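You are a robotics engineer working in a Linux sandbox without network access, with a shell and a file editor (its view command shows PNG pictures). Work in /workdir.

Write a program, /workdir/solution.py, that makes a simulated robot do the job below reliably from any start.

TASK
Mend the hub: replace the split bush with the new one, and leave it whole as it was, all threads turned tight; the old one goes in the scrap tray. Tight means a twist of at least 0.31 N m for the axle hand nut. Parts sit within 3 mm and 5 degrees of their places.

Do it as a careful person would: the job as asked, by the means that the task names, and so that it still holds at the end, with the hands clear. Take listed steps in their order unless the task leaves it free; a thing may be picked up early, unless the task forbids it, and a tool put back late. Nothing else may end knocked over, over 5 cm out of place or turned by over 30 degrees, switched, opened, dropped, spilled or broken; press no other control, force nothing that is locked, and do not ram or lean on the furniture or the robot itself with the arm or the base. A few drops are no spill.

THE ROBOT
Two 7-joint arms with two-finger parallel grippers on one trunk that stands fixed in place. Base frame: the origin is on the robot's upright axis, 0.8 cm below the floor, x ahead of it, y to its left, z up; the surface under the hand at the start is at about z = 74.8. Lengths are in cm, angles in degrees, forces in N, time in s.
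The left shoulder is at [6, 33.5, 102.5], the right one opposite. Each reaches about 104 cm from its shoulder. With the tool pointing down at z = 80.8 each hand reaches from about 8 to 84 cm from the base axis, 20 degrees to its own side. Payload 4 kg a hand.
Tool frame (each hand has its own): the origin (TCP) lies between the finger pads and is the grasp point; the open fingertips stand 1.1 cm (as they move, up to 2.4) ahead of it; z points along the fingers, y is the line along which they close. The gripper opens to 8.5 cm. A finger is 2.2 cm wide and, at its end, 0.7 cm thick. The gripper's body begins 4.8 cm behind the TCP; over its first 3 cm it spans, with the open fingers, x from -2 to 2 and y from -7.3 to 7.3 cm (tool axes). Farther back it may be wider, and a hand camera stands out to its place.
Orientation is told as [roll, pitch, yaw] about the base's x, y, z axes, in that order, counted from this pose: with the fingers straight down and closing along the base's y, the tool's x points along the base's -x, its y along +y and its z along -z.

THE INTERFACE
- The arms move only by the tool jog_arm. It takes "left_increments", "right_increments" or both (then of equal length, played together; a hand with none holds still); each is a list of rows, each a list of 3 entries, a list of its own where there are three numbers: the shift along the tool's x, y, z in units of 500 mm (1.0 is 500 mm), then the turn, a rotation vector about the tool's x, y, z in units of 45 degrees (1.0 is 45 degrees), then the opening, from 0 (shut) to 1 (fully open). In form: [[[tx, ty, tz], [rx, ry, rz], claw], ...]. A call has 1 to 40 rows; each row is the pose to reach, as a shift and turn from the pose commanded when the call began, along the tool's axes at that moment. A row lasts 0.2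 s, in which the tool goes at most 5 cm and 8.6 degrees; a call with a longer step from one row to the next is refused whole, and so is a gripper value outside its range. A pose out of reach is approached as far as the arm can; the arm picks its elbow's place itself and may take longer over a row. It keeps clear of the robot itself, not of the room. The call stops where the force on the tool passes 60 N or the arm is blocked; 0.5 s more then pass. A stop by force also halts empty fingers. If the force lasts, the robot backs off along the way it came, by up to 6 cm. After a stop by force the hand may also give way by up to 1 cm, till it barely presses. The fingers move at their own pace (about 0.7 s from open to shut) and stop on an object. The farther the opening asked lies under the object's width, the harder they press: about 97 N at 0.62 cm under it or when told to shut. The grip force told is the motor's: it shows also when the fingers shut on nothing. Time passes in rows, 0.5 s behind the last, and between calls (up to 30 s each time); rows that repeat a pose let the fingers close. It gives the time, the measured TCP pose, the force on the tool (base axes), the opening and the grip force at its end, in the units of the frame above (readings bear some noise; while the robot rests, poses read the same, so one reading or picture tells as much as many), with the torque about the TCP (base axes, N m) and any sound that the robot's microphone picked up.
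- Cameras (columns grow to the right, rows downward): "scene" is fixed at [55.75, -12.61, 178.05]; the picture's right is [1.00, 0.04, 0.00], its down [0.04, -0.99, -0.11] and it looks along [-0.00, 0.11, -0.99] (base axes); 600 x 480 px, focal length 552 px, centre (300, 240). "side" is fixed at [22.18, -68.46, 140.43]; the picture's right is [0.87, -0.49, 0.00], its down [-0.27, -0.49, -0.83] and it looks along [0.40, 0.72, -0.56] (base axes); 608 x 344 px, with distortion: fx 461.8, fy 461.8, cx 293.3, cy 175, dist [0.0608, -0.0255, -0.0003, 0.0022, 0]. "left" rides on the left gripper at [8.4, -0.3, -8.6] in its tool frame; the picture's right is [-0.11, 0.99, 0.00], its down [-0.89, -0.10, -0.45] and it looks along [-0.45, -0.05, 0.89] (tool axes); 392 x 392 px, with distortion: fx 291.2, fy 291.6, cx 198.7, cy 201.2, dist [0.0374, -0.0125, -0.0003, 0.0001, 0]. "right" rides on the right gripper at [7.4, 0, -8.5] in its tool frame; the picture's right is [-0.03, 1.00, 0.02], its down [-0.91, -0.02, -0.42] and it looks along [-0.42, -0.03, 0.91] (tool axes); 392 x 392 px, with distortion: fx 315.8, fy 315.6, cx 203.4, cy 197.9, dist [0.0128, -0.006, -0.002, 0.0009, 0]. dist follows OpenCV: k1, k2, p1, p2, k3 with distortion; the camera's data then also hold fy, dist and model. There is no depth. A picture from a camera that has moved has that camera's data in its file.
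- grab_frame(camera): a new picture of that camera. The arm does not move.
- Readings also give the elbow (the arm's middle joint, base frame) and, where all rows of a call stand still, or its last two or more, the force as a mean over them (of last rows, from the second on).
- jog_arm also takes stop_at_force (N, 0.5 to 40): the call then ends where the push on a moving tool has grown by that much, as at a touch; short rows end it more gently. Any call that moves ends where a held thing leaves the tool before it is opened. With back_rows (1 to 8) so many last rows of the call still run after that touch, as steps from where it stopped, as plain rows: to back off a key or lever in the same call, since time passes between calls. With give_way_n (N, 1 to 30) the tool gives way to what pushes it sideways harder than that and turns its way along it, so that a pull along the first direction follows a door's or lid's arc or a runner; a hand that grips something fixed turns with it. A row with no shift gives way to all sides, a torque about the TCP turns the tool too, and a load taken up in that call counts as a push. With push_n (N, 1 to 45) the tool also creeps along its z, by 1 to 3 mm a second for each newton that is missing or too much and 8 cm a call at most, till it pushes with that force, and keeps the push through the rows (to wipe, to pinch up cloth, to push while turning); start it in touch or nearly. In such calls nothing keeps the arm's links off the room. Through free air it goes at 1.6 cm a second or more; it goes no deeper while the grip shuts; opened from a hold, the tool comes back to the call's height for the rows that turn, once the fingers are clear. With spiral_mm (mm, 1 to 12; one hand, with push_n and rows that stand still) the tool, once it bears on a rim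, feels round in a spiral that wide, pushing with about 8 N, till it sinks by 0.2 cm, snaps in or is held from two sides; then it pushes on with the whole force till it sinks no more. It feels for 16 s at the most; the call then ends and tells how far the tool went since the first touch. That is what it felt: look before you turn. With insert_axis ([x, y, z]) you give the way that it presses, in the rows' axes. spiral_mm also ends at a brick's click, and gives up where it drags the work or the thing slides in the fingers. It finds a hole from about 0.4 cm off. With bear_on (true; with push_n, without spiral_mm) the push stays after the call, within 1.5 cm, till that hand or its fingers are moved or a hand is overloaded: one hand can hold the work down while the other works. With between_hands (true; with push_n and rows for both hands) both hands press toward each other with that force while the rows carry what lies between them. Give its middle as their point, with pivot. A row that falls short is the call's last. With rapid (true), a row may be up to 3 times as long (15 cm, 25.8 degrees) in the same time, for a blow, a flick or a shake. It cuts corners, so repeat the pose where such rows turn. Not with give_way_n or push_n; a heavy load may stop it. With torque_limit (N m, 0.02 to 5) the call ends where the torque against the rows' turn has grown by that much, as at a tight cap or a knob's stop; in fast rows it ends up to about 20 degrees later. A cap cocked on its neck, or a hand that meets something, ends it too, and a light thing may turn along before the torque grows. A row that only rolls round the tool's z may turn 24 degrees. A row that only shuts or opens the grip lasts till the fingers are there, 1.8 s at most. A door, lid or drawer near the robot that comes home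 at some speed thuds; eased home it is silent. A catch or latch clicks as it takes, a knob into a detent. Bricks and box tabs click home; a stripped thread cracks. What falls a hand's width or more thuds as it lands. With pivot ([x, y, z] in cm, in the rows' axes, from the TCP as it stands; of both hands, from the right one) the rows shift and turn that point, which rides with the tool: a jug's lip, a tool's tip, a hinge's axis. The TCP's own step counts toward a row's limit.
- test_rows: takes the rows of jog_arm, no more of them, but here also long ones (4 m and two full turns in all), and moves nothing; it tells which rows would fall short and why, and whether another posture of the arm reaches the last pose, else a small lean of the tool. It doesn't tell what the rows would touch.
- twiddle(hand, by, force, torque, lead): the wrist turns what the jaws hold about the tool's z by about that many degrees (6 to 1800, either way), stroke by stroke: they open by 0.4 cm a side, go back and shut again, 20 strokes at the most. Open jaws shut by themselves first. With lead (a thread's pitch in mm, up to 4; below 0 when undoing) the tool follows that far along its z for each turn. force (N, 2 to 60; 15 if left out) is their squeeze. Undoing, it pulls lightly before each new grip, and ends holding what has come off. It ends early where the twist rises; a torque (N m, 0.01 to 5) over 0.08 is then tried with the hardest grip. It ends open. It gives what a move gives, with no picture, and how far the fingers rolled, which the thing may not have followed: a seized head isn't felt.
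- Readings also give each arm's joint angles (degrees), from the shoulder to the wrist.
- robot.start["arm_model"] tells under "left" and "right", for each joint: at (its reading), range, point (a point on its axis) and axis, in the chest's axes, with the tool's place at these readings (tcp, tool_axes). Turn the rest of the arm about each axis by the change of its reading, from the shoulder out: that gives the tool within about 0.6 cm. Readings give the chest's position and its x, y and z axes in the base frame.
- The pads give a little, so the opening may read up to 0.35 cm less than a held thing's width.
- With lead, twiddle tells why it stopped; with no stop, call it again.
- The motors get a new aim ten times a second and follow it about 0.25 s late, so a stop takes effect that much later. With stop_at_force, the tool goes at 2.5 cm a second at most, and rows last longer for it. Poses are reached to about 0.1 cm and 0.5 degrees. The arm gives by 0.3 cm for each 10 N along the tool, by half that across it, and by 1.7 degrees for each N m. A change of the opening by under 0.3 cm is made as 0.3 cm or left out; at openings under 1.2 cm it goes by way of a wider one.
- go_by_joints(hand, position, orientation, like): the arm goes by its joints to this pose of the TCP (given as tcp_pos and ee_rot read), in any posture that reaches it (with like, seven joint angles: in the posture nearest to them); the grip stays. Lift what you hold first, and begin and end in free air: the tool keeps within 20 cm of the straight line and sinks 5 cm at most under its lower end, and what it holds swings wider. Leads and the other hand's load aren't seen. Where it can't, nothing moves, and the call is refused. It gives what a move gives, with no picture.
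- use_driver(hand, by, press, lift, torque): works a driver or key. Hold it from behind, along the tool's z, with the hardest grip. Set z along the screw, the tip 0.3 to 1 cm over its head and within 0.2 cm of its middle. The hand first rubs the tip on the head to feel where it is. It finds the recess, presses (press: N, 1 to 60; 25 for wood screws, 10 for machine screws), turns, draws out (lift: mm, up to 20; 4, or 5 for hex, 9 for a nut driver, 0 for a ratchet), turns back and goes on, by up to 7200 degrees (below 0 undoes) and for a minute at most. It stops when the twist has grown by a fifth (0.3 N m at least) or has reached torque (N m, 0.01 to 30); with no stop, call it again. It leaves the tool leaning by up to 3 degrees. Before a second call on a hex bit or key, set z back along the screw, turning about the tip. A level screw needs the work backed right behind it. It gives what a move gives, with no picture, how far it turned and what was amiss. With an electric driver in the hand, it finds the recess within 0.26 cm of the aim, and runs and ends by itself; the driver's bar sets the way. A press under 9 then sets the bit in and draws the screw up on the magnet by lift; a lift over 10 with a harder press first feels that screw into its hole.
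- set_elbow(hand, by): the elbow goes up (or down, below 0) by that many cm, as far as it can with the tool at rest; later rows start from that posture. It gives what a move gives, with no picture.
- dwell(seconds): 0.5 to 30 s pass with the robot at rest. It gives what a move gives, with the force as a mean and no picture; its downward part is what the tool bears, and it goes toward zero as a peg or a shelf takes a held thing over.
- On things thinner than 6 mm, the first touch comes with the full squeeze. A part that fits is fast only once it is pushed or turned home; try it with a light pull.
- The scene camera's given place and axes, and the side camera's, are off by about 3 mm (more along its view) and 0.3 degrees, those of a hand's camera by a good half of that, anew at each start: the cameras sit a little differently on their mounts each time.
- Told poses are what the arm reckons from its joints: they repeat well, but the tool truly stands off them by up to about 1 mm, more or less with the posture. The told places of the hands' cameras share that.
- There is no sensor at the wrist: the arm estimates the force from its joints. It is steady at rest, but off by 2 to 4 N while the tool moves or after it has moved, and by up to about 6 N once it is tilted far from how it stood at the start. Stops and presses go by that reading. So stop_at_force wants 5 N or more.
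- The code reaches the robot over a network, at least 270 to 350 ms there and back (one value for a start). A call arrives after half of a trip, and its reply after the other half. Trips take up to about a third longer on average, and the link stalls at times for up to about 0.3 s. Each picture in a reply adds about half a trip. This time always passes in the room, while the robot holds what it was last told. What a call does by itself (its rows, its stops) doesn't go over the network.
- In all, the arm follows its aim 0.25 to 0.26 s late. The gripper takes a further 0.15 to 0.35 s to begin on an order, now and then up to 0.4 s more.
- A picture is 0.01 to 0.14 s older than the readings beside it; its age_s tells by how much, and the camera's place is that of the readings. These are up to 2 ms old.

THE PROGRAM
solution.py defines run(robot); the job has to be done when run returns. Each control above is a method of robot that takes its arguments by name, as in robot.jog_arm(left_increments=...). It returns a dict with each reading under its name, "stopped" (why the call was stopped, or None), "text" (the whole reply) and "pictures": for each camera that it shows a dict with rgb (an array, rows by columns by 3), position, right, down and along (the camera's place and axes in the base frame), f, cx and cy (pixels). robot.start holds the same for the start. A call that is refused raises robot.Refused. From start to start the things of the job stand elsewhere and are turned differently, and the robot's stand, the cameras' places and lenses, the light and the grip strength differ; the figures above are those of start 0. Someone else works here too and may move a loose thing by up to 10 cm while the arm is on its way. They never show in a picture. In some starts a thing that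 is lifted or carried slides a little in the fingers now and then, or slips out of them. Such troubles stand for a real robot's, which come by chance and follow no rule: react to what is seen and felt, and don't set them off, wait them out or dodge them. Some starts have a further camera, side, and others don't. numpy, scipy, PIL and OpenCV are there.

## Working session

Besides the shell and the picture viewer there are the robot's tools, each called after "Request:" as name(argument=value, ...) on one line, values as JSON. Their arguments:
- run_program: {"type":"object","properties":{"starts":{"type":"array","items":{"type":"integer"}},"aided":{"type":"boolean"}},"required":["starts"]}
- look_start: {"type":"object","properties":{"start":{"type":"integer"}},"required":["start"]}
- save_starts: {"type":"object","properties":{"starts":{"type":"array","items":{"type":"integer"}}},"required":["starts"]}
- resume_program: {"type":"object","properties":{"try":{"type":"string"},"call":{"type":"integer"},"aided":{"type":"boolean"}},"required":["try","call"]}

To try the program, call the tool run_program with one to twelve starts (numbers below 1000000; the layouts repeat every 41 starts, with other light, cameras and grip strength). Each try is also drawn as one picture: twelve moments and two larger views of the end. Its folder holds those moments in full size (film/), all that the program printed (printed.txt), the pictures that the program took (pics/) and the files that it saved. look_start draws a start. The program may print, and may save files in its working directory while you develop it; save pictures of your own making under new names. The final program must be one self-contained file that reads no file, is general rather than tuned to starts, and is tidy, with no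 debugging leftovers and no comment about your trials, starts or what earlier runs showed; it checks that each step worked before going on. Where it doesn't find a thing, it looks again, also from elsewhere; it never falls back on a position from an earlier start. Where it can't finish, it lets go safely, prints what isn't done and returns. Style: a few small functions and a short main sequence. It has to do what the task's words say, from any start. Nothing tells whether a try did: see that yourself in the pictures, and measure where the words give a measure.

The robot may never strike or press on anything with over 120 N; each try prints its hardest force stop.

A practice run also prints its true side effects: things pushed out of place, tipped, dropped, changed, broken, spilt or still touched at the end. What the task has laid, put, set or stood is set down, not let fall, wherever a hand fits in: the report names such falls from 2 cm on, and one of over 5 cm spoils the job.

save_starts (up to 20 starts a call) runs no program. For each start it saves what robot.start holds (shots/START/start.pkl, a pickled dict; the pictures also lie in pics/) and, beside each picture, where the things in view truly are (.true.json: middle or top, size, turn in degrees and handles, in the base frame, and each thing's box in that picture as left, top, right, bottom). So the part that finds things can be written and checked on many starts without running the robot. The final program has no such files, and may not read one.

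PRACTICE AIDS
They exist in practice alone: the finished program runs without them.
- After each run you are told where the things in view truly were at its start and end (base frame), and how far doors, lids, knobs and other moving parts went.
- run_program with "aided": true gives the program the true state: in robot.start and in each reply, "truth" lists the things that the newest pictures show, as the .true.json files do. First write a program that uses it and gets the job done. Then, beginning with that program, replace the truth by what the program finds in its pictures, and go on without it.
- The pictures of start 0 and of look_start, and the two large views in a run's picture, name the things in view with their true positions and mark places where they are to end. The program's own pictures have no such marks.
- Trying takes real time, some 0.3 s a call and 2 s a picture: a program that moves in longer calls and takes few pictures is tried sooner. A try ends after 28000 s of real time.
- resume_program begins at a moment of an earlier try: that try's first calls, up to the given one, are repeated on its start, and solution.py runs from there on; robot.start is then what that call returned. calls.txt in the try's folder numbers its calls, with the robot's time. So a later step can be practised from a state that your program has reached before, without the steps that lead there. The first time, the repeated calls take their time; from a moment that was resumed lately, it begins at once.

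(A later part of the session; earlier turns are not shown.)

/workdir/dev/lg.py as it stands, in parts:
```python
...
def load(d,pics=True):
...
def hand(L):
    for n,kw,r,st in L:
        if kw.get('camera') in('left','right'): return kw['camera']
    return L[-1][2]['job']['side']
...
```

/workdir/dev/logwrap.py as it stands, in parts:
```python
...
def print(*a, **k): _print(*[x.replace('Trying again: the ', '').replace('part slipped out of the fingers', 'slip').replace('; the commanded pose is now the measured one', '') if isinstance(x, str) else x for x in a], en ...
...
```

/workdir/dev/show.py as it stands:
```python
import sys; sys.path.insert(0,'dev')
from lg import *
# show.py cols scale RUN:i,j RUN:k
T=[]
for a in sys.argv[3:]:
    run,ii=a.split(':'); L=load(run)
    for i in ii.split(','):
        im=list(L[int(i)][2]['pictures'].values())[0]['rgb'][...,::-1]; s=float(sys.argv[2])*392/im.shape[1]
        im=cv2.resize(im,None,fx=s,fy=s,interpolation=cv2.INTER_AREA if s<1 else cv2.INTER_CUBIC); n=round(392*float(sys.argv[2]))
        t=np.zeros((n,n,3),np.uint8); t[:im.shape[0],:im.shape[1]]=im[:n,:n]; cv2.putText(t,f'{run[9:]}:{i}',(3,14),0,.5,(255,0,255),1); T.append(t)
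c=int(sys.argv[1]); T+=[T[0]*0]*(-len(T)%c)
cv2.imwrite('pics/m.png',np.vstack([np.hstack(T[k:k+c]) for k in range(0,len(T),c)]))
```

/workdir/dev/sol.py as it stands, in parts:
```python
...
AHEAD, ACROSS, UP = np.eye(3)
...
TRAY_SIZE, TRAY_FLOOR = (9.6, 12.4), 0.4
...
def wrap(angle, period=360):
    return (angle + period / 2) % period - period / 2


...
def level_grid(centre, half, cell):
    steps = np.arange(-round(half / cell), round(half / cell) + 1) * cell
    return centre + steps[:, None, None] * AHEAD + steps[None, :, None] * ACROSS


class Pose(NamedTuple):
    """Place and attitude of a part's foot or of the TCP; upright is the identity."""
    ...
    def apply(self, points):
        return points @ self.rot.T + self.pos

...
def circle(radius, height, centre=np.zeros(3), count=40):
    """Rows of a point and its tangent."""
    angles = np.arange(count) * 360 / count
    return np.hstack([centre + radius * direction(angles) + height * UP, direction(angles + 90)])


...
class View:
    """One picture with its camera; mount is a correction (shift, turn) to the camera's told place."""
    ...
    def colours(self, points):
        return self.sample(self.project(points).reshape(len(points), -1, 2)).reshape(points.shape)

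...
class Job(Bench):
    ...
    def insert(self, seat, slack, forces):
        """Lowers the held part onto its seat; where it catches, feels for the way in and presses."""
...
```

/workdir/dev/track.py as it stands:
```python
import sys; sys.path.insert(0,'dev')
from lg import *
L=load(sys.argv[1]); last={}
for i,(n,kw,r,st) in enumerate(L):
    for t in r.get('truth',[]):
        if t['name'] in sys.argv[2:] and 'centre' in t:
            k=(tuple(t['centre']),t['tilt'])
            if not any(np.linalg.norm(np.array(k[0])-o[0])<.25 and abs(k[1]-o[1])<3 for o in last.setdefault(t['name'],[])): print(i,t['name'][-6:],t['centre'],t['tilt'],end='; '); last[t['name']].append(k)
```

Request:
run_program(starts=[25,26,27,30,31,32,33,34], aided=true)

```text
start 25: the program ran to its end; ended at 704 s after 205 calls; force stops 0; side effects: cush nut on the floor; picture: runs/023_start25/film.png
truly, at the start (base frame, cm): bush middle [51.6, 0.0, 76.3], turned 132.0 degrees; pinned sprocket middle [62.7, -6.2, 81.3], turned -83.0 degrees; axle spacer middle [62.7, -6.1, 84.5], turned -83.0 degrees; axle hand nut middle [62.7, -6.1, 86.1], turned -83.0 degrees; cush scrap top [55.3, 18.3, 75.3], turned 52.0 degrees; scrap tray middle [55.3, 18.3, 76.4], turned 52.0 degrees
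truly, at the end (base frame, cm): bush middle [51.6, 0.0, 76.3], turned 132.0 degrees; pinned sprocket middle [62.7, -6.2, 81.3], turned -83.0 degrees; axle spacer middle [62.7, -6.1, 84.5], turned -83.0 degrees; cush scrap top [55.3, 18.3, 75.3], turned 52.0 degrees
@ 64 slip. @ 134 @ 203 Stopped: the hand nut is nowhere to be seen. Not done: take off the hand nut, take off the spacer, take off the sprocket, scrap the split bush, fit the new bush, fit the sprocket, fit the spacer, fit the hand nut, tighten the hand nut. cpu 53 calls 206 presses []

start 26: the program ran to its end; ended at 1188 s after 398 calls; force stops 0; side effects: cush worn was dropped, not set down; picture: runs/023_start26/film.png
truly, at the start (base frame, cm): bush middle [55.8, -21.8, 76.1], turned 141.0 degrees; pinned sprocket middle [65.1, -11.8, 80.7], turned -102.0 degrees; axle spacer middle [65.1, -11.7, 83.6], turned -102.0 degrees; axle hand nut middle [65.1, -11.7, 85.3], turned 142.0 degrees; cush scrap top [71.8, 18.9, 75.2], turned -84.0 degrees; scrap tray middle [71.8, 18.9, 76.2], turned -84.0 degrees
truly, at the end (base frame, cm): 
@ 94 slip. @ 167 slip. @ 187 fingers met something at the split bush. @ 397 Stopped: the new bush is nowhere to be seen. Not done: fit the new bush, fit the sprocket, fit the spacer, fit the hand nut, tighten the hand nut. cpu 73 calls 399 presses [162]

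start 27: the program ran to its end; ended at 2768 s after 956 calls; force stops 0; side effects: none; picture: runs/023_start27/film.png
truly, at the start (base frame, cm): bush middle [52.5, -7.3, 75.8], turned -156.0 degrees; pinned sprocket middle [59.5, -19.9, 80.9], turned -94.0 degrees; axle spacer middle [59.5, -19.8, 84.0], turned -94.0 degrees; axle hand nut middle [59.5, -19.8, 85.6], turned -94.0 degrees; cush scrap top [63.0, 8.4, 74.8], turned -89.0 degrees
truly, at the end (base frame, cm): bush middle [55.2, -19.5, 78.8], turned -94.0 degrees; bush middle [57.8, -23.8, 78.8], turned -94.0 degrees; bush middle [58.6, -16.3, 81.5], turned -159.0 degrees; bush middle [63.1, -17.6, 78.8], turned -94.0 degrees; bush middle [58.4, -15.7, 78.8], turned -94.0 degrees; pinned sprocket middle [42.7, 4.1, 76.9], turned -62.0 degrees; axle spacer middle [44.9, -33.0, 75.2], turned 11.0 degrees; axle hand nut middle [41.5, -17.4, 75.3], turned -42.0 degrees; split bush middle [63.0, 8.5, 76.2], turned -177.0 degrees; cush scrap top [63.0, 8.4, 74.8], turned -89.0 degrees
@ 101 slip. @ 144 slip. @ 228 slip. @ 377 fingers met something at the new bush. @ 520 fingers met something at the new bush. @ 668 fingers met something at the new bush. @ 811 fingers met something at the new bush. @ 954 fingers met something at the new bush. @ 954 Stopped: it went wrong too often. Not done: fit the new bush, fit the sprocket, fit the spacer, fit the hand nut, tighten the hand nut. cpu 327 calls 957 presses [196]

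start 30: the program ran to its end; ended at 2139 s after 736 calls; force stops 0; side effects: none; picture: runs/023_start30/film.png
truly, at the start (base frame, cm): bush middle [60.5, 7.7, 75.7], turned 150.0 degrees; pinned sprocket middle [60.6, -4.6, 80.3], turned -91.0 degrees; axle spacer middle [60.6, -4.5, 83.2], turned -91.0 degrees; axle hand nut middle [60.6, -4.5, 84.7], turned -91.0 degrees; cush scrap top [56.7, 19.1, 74.8], turned 0.0 degrees; scrap tray middle [56.7, 19.1, 75.8], turned 0.0 degrees
truly, at the end (base frame, cm): bush middle [60.5, 7.7, 75.7], turned 150.0 degrees; pinned sprocket middle [60.6, -4.6, 80.3], turned -89.0 degrees; axle spacer middle [60.6, -4.5, 83.2], turned -89.0 degrees; axle hand nut middle [29.7, 10.1, 75.2], turned -100.0 degrees; cush scrap top [56.7, 19.1, 74.8], turned 0.0 degrees
@ 76 slip. @ 89 @ 137 @ 147 @ 170 @ 206 fingers missed the hand nut. @ 257 @ 334 fingers missed the hand nut. @ 395 @ 418 @ 462 fingers met something at the hand nut. @ 522 @ 598 fingers missed the hand nut. @ 690 @ 712 @ 733 fingers missed the hand nut. @ 733 Stopped: it went wrong too often. Not done: take off the hand nut, take off the spacer, take off the sprocket, scrap the split bush, fit the new bush, fit the sprocket, fit the spacer, fit the hand nut, tighten the hand nut. cpu 252 calls 737 presses []

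start 31: the program ran to its end; ended at 1294 s after 382 calls; force stops 0; side effects: none; picture: runs/023_start31/film.png
truly, at the start (base frame, cm): bush middle [62.3, -12.3, 74.6], turned -173.0 degrees; pinned sprocket middle [63.0, -2.0, 79.0], turned -93.0 degrees; axle spacer middle [63.0, -1.9, 81.8], turned -93.0 degrees; axle hand nut middle [63.0, -1.9, 83.2], turned -93.0 degrees; cush scrap top [63.6, 29.7, 73.8], turned -83.0 degrees; scrap tray middle [63.6, 29.7, 74.8], turned -83.0 degrees
truly, at the end (base frame, cm): bush middle [59.2, -1.7, 77.2], turned 39.0 degrees; bush middle [61.6, -5.4, 77.2], turned -93.0 degrees; bush middle [65.9, -4.3, 77.2], turned -93.0 degrees; bush middle [66.1, 0.2, 77.2], turned -93.0 degrees; bush middle [62.0, 1.7, 77.2], turned -93.0 degrees; pinned sprocket middle [63.0, -2.0, 79.0], turned -93.0 degrees; axle spacer middle [63.0, -1.8, 81.8], turned -119.0 degrees; axle hand nut middle [63.0, -1.9, 83.2], turned 153.0 degrees; split bush middle [63.5, 29.6, 75.0], turned -63.0 degrees; cush scrap top [63.7, 29.9, 73.8], turned -83.0 degrees
@ 165 slip. @ 218 slip. @ 237 sprocket has to be gripped afresh. @ 290 slip. The hub is mended. cpu 31 calls 383 presses [133, 194]

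start 32: the program ran to its end; ended at 962 s after 320 calls; force stops 0; side effects: none; picture: runs/023_start32/film.png
truly, at the start (base frame, cm): bush middle [51.1, 28.1, 74.9], turned -90.0 degrees; pinned sprocket middle [65.2, 14.9, 79.4], turned -76.0 degrees; axle spacer middle [65.2, 15.0, 82.3], turned -76.0 degrees; axle hand nut middle [65.2, 15.0, 84.1], turned -61.0 degrees; cush scrap top [56.1, 43.4, 74.0], turned -79.0 degrees; scrap tray middle [56.1, 43.4, 75.1], turned -79.0 degrees
truly, at the end (base frame, cm): bush middle [61.5, 14.0, 77.5], turned -76.0 degrees; bush middle [65.0, 11.1, 77.5], turned -76.0 degrees; bush middle [68.9, 13.4, 77.5], turned -76.0 degrees; bush middle [71.3, 32.0, 74.8], turned -71.0 degrees; bush middle [63.1, 18.3, 77.5], turned -76.0 degrees; pinned sprocket middle [51.7, -1.2, 75.8], turned -82.0 degrees; axle spacer middle [68.2, 32.3, 74.3], turned -58.0 degrees; axle hand nut middle [43.8, 21.7, 74.4], turned -61.0 degrees; split bush middle [56.3, 43.6, 75.2], turned -91.0 degrees; cush scrap top [56.1, 43.4, 74.0], turned -79.0 degrees
@ 94 slip. @ 142 slip. @ 182 split bush had fallen over. @ 231 slip. @ 253 fingers met something at the new bush. @ 269 fingers met something at the new bush. @ 286 fingers met something at the new bush. @ 302 fingers met something at the new bush. @ 318 fingers met something at the new bush. @ 318 Stopped: it went wrong too often. Not done: fit the new bush, fit the sprocket, fit the spacer, fit the hand nut, tighten the hand nut. cpu 42 calls 321 presses [140]

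start 33: the program ran to its end; ended at 1670 s after 590 calls; force stops 0; side effects: cush worn was dropped, not set down; picture: runs/023_start33/film.png
truly, at the start (base frame, cm): bush middle [77.9, -29.0, 74.5], turned -124.0 degrees; pinned sprocket middle [69.2, -14.7, 79.4], turned -95.0 degrees; axle spacer middle [69.2, -14.6, 82.4], turned -95.0 degrees; axle hand nut middle [69.2, -14.6, 84.1], turned 10.0 degrees; cush scrap top [76.7, 0.5, 73.5], turned 6.0 degrees
truly, at the end (base frame, cm): 
@ 87 slip. @ 132 slip. @ 156 slip. @ 176 slip. @ 235 slip. @ 274 split bush had fallen over. @ 347 slip. @ 371 fingers met something at the new bush. @ 407 new bush had fallen over. @ 458 slip. @ 510 slip. @ 523 @ 528 fingers met something at the spacer. @ 538 @ 543 fingers met something at the spacer. @ 553 @ 558 fingers met something at the spacer. @ 568 @ 573 fingers met something at the spacer. @ 583 @ 588 fingers met something at the spacer. @ 588 Stopped: it went wrong too often. Not done: fit the spacer, fit the hand nut, tighten the hand nut. cpu 83 calls 591 presses [230, 435]

start 34: the program ran to its end; ended at 571 s after 161 calls; force stops 0; side effects: cush nut on the floor; picture: runs/023_start34/film.png
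truly, at the start (base frame, cm): bush middle [54.5, -14.1, 74.7], turned 120.0 degrees; pinned sprocket middle [66.8, -5.7, 79.4], turned -94.0 degrees; axle spacer middle [66.8, -5.6, 82.3], turned -94.0 degrees; axle hand nut middle [66.8, -5.6, 83.8], turned 52.0 degrees; cush scrap top [69.9, 23.3, 73.8], turned -104.0 degrees; scrap tray middle [69.9, 23.3, 74.9], turned -104.0 degrees
truly, at the end (base frame, cm): 
@ 61 slip. @ 82 fingers missed the hand nut. @ 101 fingers met something at the hand nut. @ 120 fingers missed the hand nut. @ 140 fingers missed the hand nut. @ 159 fingers met something at the hand nut. @ 159 Stopped: it went wrong too often. Not done: take off the hand nut, take off the spacer, take off the sprocket, scrap the split bush, fit the new bush, fit the sprocket, fit the spacer, fit the hand nut, tighten the hand nut. cpu 17 calls 162 presses []
```

```bash
cd /workdir && cat > dev/drops.py <<'E'
import sys,glob; sys.path.insert(0,'dev')
from lg import *
N={'hand nut':'axle hand nut','spacer':'axle spacer','new bush':'bush','split bush':'split bush','sprocket':'pinned sprocket'}
for d in sorted(sum((glob.glob(f'runs/{a}*') for a in sys.argv[1:]),[])):
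    try: L=load(d,False)
    except Exception: continue
    h=hand(L); t0=0
    for i,(n,kw,r,st) in enumerate(L):
        if 'close_on' in st or 'twiddle' in st or 'work_loose' in st: t0=r['t']
        if 'left the tool' in (r.get('stopped') or '') and r['job']['held']:
            J=r['job']; o=J['hub'][0]; nm=N[J['held']]; p=np.array(r[h+'_tcp_pos'])-o; end=None
            for k in range(i,min(i+14,len(L))):
                T=[t for t in L[k][2].get('truth',[]) if t['name']==nm and not(nm=='bush' and abs(t['centre'][2]-o[2]-4.1*J['scale'])<.15 and t['tilt']<2)]
                if T: end=T[0]
            e=end and np.array(end['centre'])-o
            print(d[5:],i,J['held'],'TEST' if 'TEST' in r['stopped'] else 'nat',st[-3],'dt%.0f'%(r['t']-t0),'at r%.1f z%.1f'%(np.hypot(*p[:2]),p[2]),'->',end and 'r%.1f z%.1f tilt%d moved%.0f'%(np.hypot(*e[:2]),e[2],end['tilt'],np.hypot(*(e-p)[:2])))
E
python3 dev/drops.py 016 017 018 019 02
```

```text
Traceback (most recent call last):
  File "/workdir/dev/drops.py", line 7, in <module>
    h=hand(L); t0=0
  File "/workdir/dev/lg.py", line 17, in hand
    return L[-1][2]['job']['side']
           ~~~~~~~~^^^^^^^
KeyError: 'job'
```

```bash
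cd /workdir && python3 dev/drops.py 018 019 02 2>&1 | tail -45
```

```text
018_start9 211 sprocket nat go dt4 at r23.4 z13.6 -> r23.3 z2.3 tilt0 moved1
019_start15 92 spacer nat go dt10 at r23.2 z17.0 -> r22.8 z0.7 tilt0 moved0
019_start15 306 hand nut nat go dt9 at r10.7 z18.1 -> r15.9 z1.1 tilt177 moved6
019_start19 204 new bush nat go dt8 at r9.4 z19.8 -> r15.9 z1.3 tilt90 moved6
019_start21 235 spacer nat go dt5 at r17.4 z15.4 -> r23.2 z0.7 tilt0 moved6
020_start15 65 hand nut nat go dt44 at r16.4 z17.1 -> r23.3 z2.1 tilt90 moved19
020_start19 99 sprocket nat go dt2 at r0.7 z11.5 -> r0.1 z6.4 tilt0 moved1
020_start23 210 sprocket nat go dt6 at r23.6 z19.5 -> r26.0 z2.2 tilt0 moved4
021_start15 65 hand nut nat go dt9 at r37.3 z19.1 -> r44.7 z0.9 tilt0 moved9
023_start25 64 hand nut TEST go dt13 at r4.1 z19.5 -> r35.4 z-73.2 tilt0 moved32
023_start26 94 spacer TEST go dt9 at r5.4 z18.4 -> r7.9 z6.8 tilt180 moved3
023_start26 167 split bush TEST go dt16 at r30.1 z17.7 -> None
023_start27 101 spacer TEST go dt9 at r8.4 z19.1 -> r7.6 z7.4 tilt0 moved1
023_start27 144 sprocket TEST go dt10 at r22.5 z20.5 -> r22.0 z2.4 tilt0 moved1
023_start27 228 new bush TEST go dt10 at r1.6 z19.4 -> r3.5 z7.0 tilt0 moved2
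023_start30 76 hand nut TEST go dt12 at r17.1 z16.6 -> r34.1 z0.8 tilt180 moved22
023_start31 165 new bush TEST go dt10 at r6.1 z18.0 -> r17.4 z1.2 tilt0 moved12
023_start31 218 sprocket TEST go dt10 at r12.1 z18.7 -> r10.6 z3.1 tilt20 moved3
023_start31 290 spacer TEST go dt6 at r20.5 z7.3 -> r20.0 z0.6 tilt0 moved1
023_start32 94 sprocket TEST go dt10 at r13.9 z19.2 -> r14.0 z2.9 tilt10 moved3
023_start32 142 split bush TEST go dt6 at r3.9 z14.9 -> r17.4 z1.2 tilt90 moved15
023_start32 231 new bush TEST go dt11 at r4.4 z17.9 -> r17.9 z1.2 tilt90 moved14
023_start33 87 spacer TEST go dt10 at r15.8 z17.5 -> r13.5 z0.7 tilt0 moved2
023_start33 132 sprocket TEST go dt10 at r23.3 z20.0 -> r19.4 z2.3 tilt0 moved5
023_start33 156 sprocket nat go dt5 at r19.6 z19.1 -> r22.5 z2.3 tilt0 moved3
023_start33 176 sprocket nat go dt4 at r22.8 z12.9 -> r21.1 z2.3 tilt0 moved2
023_start33 235 split bush TEST go dt13 at r15.3 z21.1 -> r18.5 z1.2 tilt90 moved11
023_start33 347 new bush TEST go dt10 at r4.1 z18.6 -> r16.5 z1.2 tilt90 moved13
023_start33 458 sprocket nat go dt4 at r23.3 z13.3 -> r24.5 z2.3 tilt0 moved3
023_start33 510 spacer TEST go dt10 at r8.4 z18.4 -> None
023_start34 61 hand nut TEST go dt14 at r9.9 z17.6 -> None
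```

```bash
cd /workdir && python3 dev/lg.py 023_start26 167 225 | grep -v 'room PIC' | grep -E 'PIC|close_on>(feel|set)|set_down>feel' | cut -c1-150; python3 dev/track.py 023_start26 'split bush' bush; echo; python3 dev/lg.py 023_start30 76 206 | grep -E 'close_looks PIC|look_at>travel>go|PIC s[ci]$' | grep -v room | cut -c1-75 | awk '{print $1,$(NF-4),$(NF-3),$(NF-2),$(NF-1),$NF}' | head -40;  python3 dev/lg.py 023_start33 510 528 | cut -c1-150 | tail -9
```

```text
174 scrap_bush>find_tray>look_at PIC ri
176 _up>close_looks>search>look_at PIC ri
178 _up>close_looks>search>look_at PIC ri
182 _bush>take>pick_up>close_looks PIC ri 69.11,15.59,75.1 ln 0,0 sh 0.28
187 638 _up>turn_upright>close_on>feel 68.97,15.62,79.53 R 3.2,16.2,-99.1 F -2.3,-0.5,0.9 w 3.8 the force on the tool changed by as much as w 
192 scrap_bush>find_tray>look_at PIC ri
194 _up>close_looks>search>look_at PIC ri
196 _up>close_looks>search>look_at PIC ri
198 ose_looks>search>likely_places PIC sc
199 ose_looks>search>likely_places PIC si
201 _up>close_looks>search>look_at PIC ri
203 _up>close_looks>search>look_at PIC ri
207 _bush>take>pick_up>close_looks PIC ri 55.82,-21.79,74.87 ln 0,0 sh 0.81
209 700 ush>take>pick_up>close_on>feel 55.85,-21.77,78.74 R 0.1,0.1,72.8 F -3.6,-0.9,0.7 w 3.8  
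210 702 e>pick_up>close_on>set_opening 55.82,-21.82,78.74 R 0.1,-0.3,73.2 F -2.2,-0.1,0.2 w 2.45  
211 scrap_bush>take>pick_up>plumb PIC ri 55.82,-21.78,74.87 ln -0,0 sh 0.8
215 scrap_bush>find_tray>look_at PIC ri
218 723 scrap_bush>set_down>feel 71.1,17.91,79.26 R 0,19.8,-141.5 F -1.7,-0.4,0.3 w 2.45 the force on the tool changed by as much as w 
223 scrap_bush>find_tray>look_at PIC ri
0 bush [55.8, -21.8, 76.1] 0; 
82 looks>search>look_at>travel>go 43.48,-6.69,108.28 R 0.3,-0.3,155.8 F
84 looks>search>look_at>travel>go 43.57,-6.83,108.44 R 0.2,0.2,-84.6 F
90 53.65,-10.86,74.78 ln 0,0 sh 0.28
95 52.76,-9.02,80.02 ln 0,0 sh 0.23
98 98 ose_looks>search>likely_places PIC sc 98 ose_looks>search>likely_places PIC sc
99 99 ose_looks>search>likely_places PIC si 99 ose_looks>search>likely_places PIC si
100 455 looks>search>look_at>travel>go 63.45,-47.55,108.43 R -22.8,12.7,103
102 460 looks>search>look_at>travel>go 63.43,-47.63,108.3 R 22.8,12.6,-131.
104 60.5,-4.6,108.44 R -0.1,0.3,148 F 0.
106 474 looks>search>look_at>travel>go 60.59,-4.55,108.38 R -0.2,0.2,-92.2
108 484 looks>search>look_at>travel>go 63.44,-11.28,108.38 R -28.9,15.7,137
110 489 looks>search>look_at>travel>go 63.47,-11.25,108.39 R 28.9,15.6,-94.
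115 66.33,-11.28,75 ln 0,0 sh 0.29
117 510 looks>search>look_at>travel>go 63.46,2.58,108.42 R -19.6,11.2,150.3
119 63.44,2.5,108.31 R 19.9,11.5,-86 F -
124 60.58,-4.79,81.12 ln 0,0 sh 0.47
129 65.46,2.26,75.47 ln 0,0 sh 0.29
131 looks>search>look_at>travel>go 56.63,11.9,108.32 R -7.6,4.6,161.8 F
133 56.71,12.06,108.33 R 8,4.8,-77.8 F 1
138 65.92,1.37,75.01 ln 0,0 sh 0.27
143 60.5,7.36,74.37 ln 0,0 sh 0.41
148 53.57,1.05,74 ln 0,0 sh 0.34
150 46.35,9.54,108.33 R -0.1,0,166.9 F 1
152 46.3,9.52,108.37 R 0,0.1,-73.2 F -1.
157 31.94,10.56,79.75 ln 0,0 sh 0.33
162 54.31,1.71,73.24 ln 0,0 sh 0.33
164 looks>search>look_at>travel>go 40.46,-4.71,108.34 R -0.3,0,160.2 F
166 633 looks>search>look_at>travel>go 40.5,-4.63,108.42 R -0.2,-0.2,-80.2
171 54.22,2.05,74.37 ln 0,0 sh 0.33
173 looks>search>look_at>travel>go 46.35,-18.81,108.38 R -0.1,0,139.9 F
175 661 looks>search>look_at>travel>go 46.41,-18.69,108.35 R -0.2,-0.1,-99.
180 55.27,-10.59,76.09 ln 0,0 sh 0.27
182 682 looks>search>look_at>travel>go 60.53,-24.71,108.29 R 0.1,-0.1,129.4
184 687 looks>search>look_at>travel>go 60.5,-24.51,108.38 R 0.2,0.1,-110.5
189 55.6,-10.56,75.84 ln 0,0 sh 0.26
192 74.51,-20.53,85.82 ln 0,0 sh 0.18
193 715 looks>search>look_at>travel>go 63.41,-21.14,108.33 R -17.2,9.9,130.
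195 720 looks>search>look_at>travel>go 63.45,-21.1,108.49 R 17.1,9.5,-106.4
200 60.55,-4.67,80.94 ln 0,0 sh 0.49
520 k_up>close_looks>roomiest>room PIC sc
521 1499 oks>hover>open_for>set_opening 64.81,-21.71,107.22 R 0.2,0.1,-109 F -0.4,1.7,-0.5 w 4.47  
522 1504 up>close_looks>hover>travel>go 63.22,-24.58,92.88 R 0.1,0,98.8 F 0.8,-0.1,-1.1 w 4.47  
523 1510 >close_looks>hover>travel>feel 63.48,-24.47,81.75 R -1,-0.1,98.9 F -3.3,0.1,3.9 w 4.53 the force on the tool changed by as much as w 
524 fit>pick_up>close_looks PIC ri 63.31,-24.43,73.25 ln 0,0 sh 0.8
525 1512 fit>pick_up>close_on>go 63.36,-24.59,78.75 R 0.2,0,98.7 F -3.6,-0.5,1 w 4.56  
526 1513 fit>pick_up>close_on>go 63.35,-24.61,78.66 R 0.2,0,98.4 F -3.8,-3,2.1 w 4.47  
527 1515 fit>pick_up>close_on>go 63.31,-24.57,78.64 R 0.2,0.1,98.4 F -2.4,-4.5,1.7 w 4.47  
528 1516 fit>pick_up>close_on>feel 63.4,-24.66,77.99 R -0.3,0.1,98.7 F -2.5,1.4,2.1 w 4.47 the force on the tool changed by as much as w 
```

```bash
cd /workdir && python3 dev/show.py 4 0.95 023_start26:178,182,207 023_start30:98,152,115 023_start33:524 023_start32:247 2>&1 || python3 dev/lg.py 023_start32 240 253 | grep PIC
```

```text
Traceback (most recent call last):
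  File "/workdir/dev/show.py", line 8, in <module>
    im=list(L[int(i)][2]['pictures'].values())[0]['rgb'][...,::-1]; s=float(sys.argv[2])*392/im.shape[1]
       ~~~~~~~~~~~~~~~~~~~~~~~~~~~~~~~~~~~~~~~^^^
IndexError: list index out of range
240 _up>close_looks>search>look_at PIC le
241 k_up>close_looks>roomiest>room PIC sc
244 fit>pick_up>close_looks PIC le 64.07,16.75,85.4 ln 0,0 sh 0.36
245 k_up>close_looks>roomiest>room PIC sc
248 fit>pick_up>close_looks PIC le 70.76,30.92,75.35 ln 0,0 sh 0.23
```

View /workdir/pics/m.png

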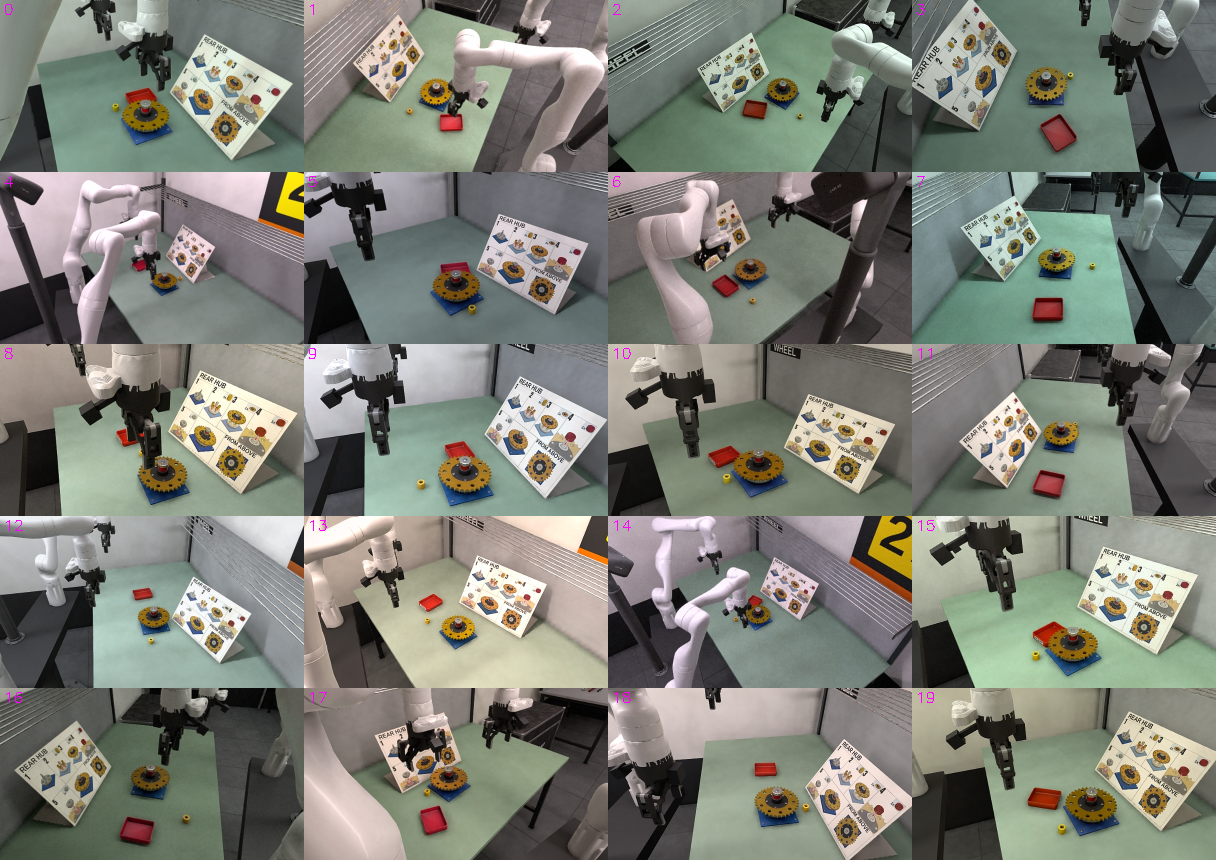

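```bash
cd /workdir && python3 dev/show.py 4 0.85 023_start26:178,182,196 023_start30:98,152,115 023_start33:524 023_start32:248
```

```text
Traceback (most recent call last):
  File "/workdir/dev/show.py", line 8, in <module>
    im=list(L[int(i)][2]['pictures'].values())[0]['rgb'][...,::-1]; s=float(sys.argv[2])*392/im.shape[1]
       ~~~~~~~~~~~~~~~~~~~~~~~~~~~~~~~~~~~~~~~^^^
IndexError: list index out of range
```

View /workdir/pics/m.png

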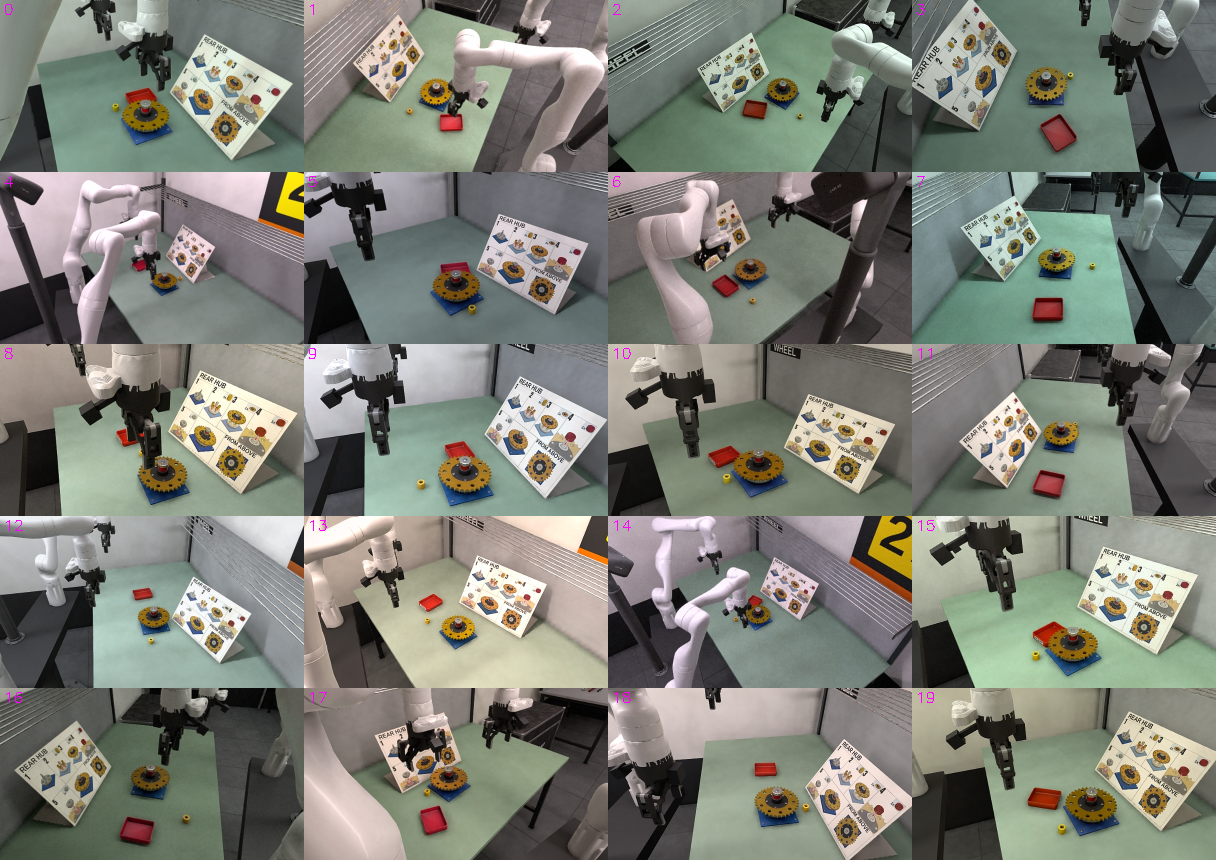

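```bash
cd /workdir && sed -i "s/        im=list(L\[int(i)\]/        i=next(k for k in range(int(i),len(L)) if L[k][0] in('grab_frame','start'))\n        im=list(L[int(i)]/; s/^T=\[\]/import os; os.system('rm -f pics\/m.png'); T=[]/" dev/show.py && python3 dev/show.py 4 0.85 023_start26:178,182,196 023_start30:98,152,115 023_start33:524 023_start32:248
```

```text
(no output)
```

View /workdir/pics/m.png

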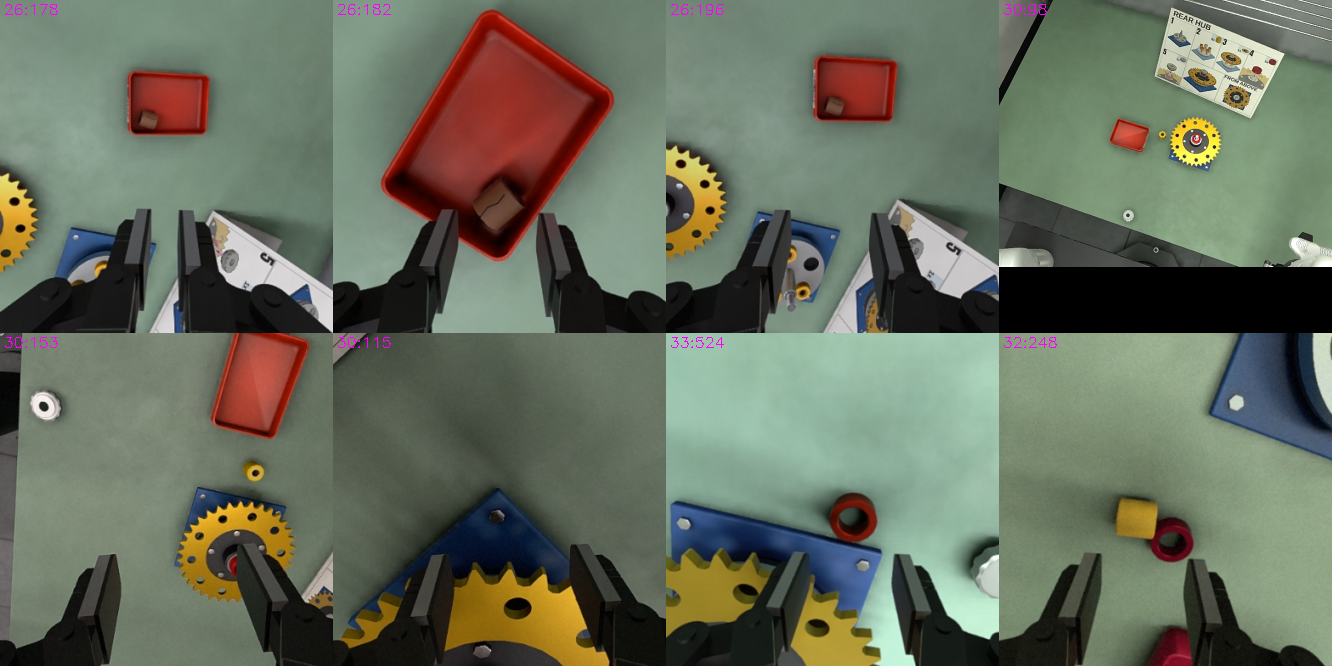

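```bash
cd /workdir && cat > dev/e15.py <<'E'
import sys,glob; sys.path.insert(0,'dev')
from lg import *
from sol import *
def hsv(v,p,sc):
    c=v.colours(p+sc*circle(1.0,2.6)[:,:3]); h=cv2.cvtColor(np.nan_to_num(c)[None],cv2.COLOR_RGB2HSV)[0]; h[:,0]=wrap(h[:,0]); m=np.median(h,0); return '%d/%.2f/%d'%tuple(m)
def filled(v,tray):
    g=level_grid(1.5*UP,4.5+1.5,.1); ins=(abs(g[...,:2])<np.array(TRAY_SIZE)/2-1).all(-1)
    c=np.log(v.colours(tray.apply(g))[ins]+8); red=c[:,0]-c[:,1]
    return round((red<.6*np.median(red)).sum()*.01,1)
for d in sorted(glob.glob('runs/01[89]_*')+glob.glob('runs/02[03]_*')):
    L=load(d); out=[]; J=L[-1][2]['job']; sc=J['scale']
    P=[(i,st,View(r['pictures'][kw['camera']],r['job']['mount'])) for i,(n,kw,r,st) in enumerate(L) if kw.get('camera') in('left','right')]
    if not J['seat']: continue
    out+=['old']+[hsv(v,J['seat'][0],sc) for i,st,v in P if 'find_split_bush' in st][-1:]
    T=[(i,v) for i,st,v in P if 'find_tray' in st]
    if 'split bush' in J['places'] and T: out+=[hsv(T[-1][1],J['places']['split bush'][0],sc),'tray',filled(T[0][1],Pose(*L[T[0][0]+1][2]['job']['places'].get('scrap tray',J['places']['scrap tray']))),filled(T[-1][1],Pose(*J['places']['scrap tray']))]
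    b=[t for t in L[0][2]['truth'] if t['name']=='bush']
    F=[v for i,st,v in P if 'fit' in st]
    if b and F: out+=['new']+[hsv(v,np.array(b[0]['centre'])-1.3*sc*UP,sc) for v in F[:2]]
    print(d[14:],*out)
E
python3 dev/e15.py
```

```text
10 old 39/0.38/131 38/0.38/137 tray 0.0 6.3 new 53/0.64/217 53/0.76/188
12 old 29/0.33/134 28/0.34/154 tray 0.0 5.5 new 50/0.50/251 46/0.67/253
13 old 15/0.37/79 12/0.58/84 tray 0.0 4.2 new 35/0.63/167 38/0.96/143
15 old 33/0.48/116 31/0.44/122 tray 0.0 4.7 new 52/0.60/222 48/0.82/207
2 old 34/0.41/77 32/0.42/96 tray 0.0 4.9 new 49/0.60/186 49/0.78/155
22 old 23/0.27/93 14/0.24/122 tray 0.0 4.4 new 0/0.00/0
3 old 26/0.38/121 20/0.31/134 tray 0.0 4.8 new 42/0.51/210 45/0.70/193
5 old 34/0.39/81 31/0.34/99 tray 0.0 5.2 new 51/0.64/156 52/0.85/155
6 old 26/0.50/73 23/0.43/92 tray 0.0 4.5 new 39/0.67/163 40/0.85/120
7 old 32/0.41/104 29/0.42/103 tray 0.0 5.7 new 48/0.68/227 137/0.17/151
8 old 29/0.49/111 26/0.44/142 tray 0.0 4.2 new 45/0.57/243 45/0.78/232
9 old 14/0.43/131 12/0.40/160 tray 0.0 5.0 new 45/0.52/251 36/0.83/226
12 old 30/0.32/152 28/0.34/144 tray 0.0 5.1 new 52/0.47/252 46/0.67/252
14 old 29/0.37/109 27/0.34/111 tray 0.0 4.3 new 44/0.58/200 43/0.87/145
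15 old 33/0.49/110 31/0.43/120 tray 0.0 4.8 new 51/0.60/221 48/0.82/208
16 old 27/0.43/94 22/0.37/109 tray 0.0 6.2 new 42/0.62/182 43/0.82/138
17 old 34/0.48/115 30/0.40/129 tray 0.0 5.4 new 49/0.72/215 50/0.99/170
18 old 18/0.35/150 20/0.42/156 tray 0.0 4.8 new 47/0.57/251 39/0.71/250
19 old 28/0.41/97 25/0.38/106 tray 0.0 5.0 new 44/0.62/210 45/0.75/180
20 old 20/0.42/102 17/0.43/110 tray 0.0 3.8 new 38/0.61/221 39/0.75/176
21 old 25/0.37/134 21/0.38/135 tray 0.0 4.7 new 51/0.54/250 46/0.76/245
22 old 23/0.30/90 14/0.22/124 tray 0.0 4.4 new 45/0.49/211 42/0.67/188
23 old 21/0.50/124 19/0.48/135 tray 0.0 3.7
4 old 24/0.37/92 19/0.35/106 tray 0.0 4.4 new 41/0.61/187 42/0.79/174
23 old 21/0.51/124 19/0.47/137 tray 0.0 3.7 new 36/0.70/246 38/0.61/249
24 old 36/0.56/96 33/0.48/117 tray 0.0 5.3 new 49/0.76/200 48/0.69/209
26 old 17/0.42/101 36/0.77/169 tray 0.0 10.9 new 0/0.00/0 0/0.00/0
27 old 30/0.49/105 28/0.46/111 tray 0.0 5.3 new 46/0.76/209 46/0.67/216
31 old 21/0.23/133 16/0.35/118 tray 0.0 4.6 new 46/0.52/227 47/0.55/247
32 old 30/0.44/112 26/0.38/146 tray 0.0 5.0 new 44/0.59/247 46/0.50/247
33 old 38/0.33/111 29/0.40/124 tray 0.0 5.2 new 55/0.54/209 53/0.63/189
```

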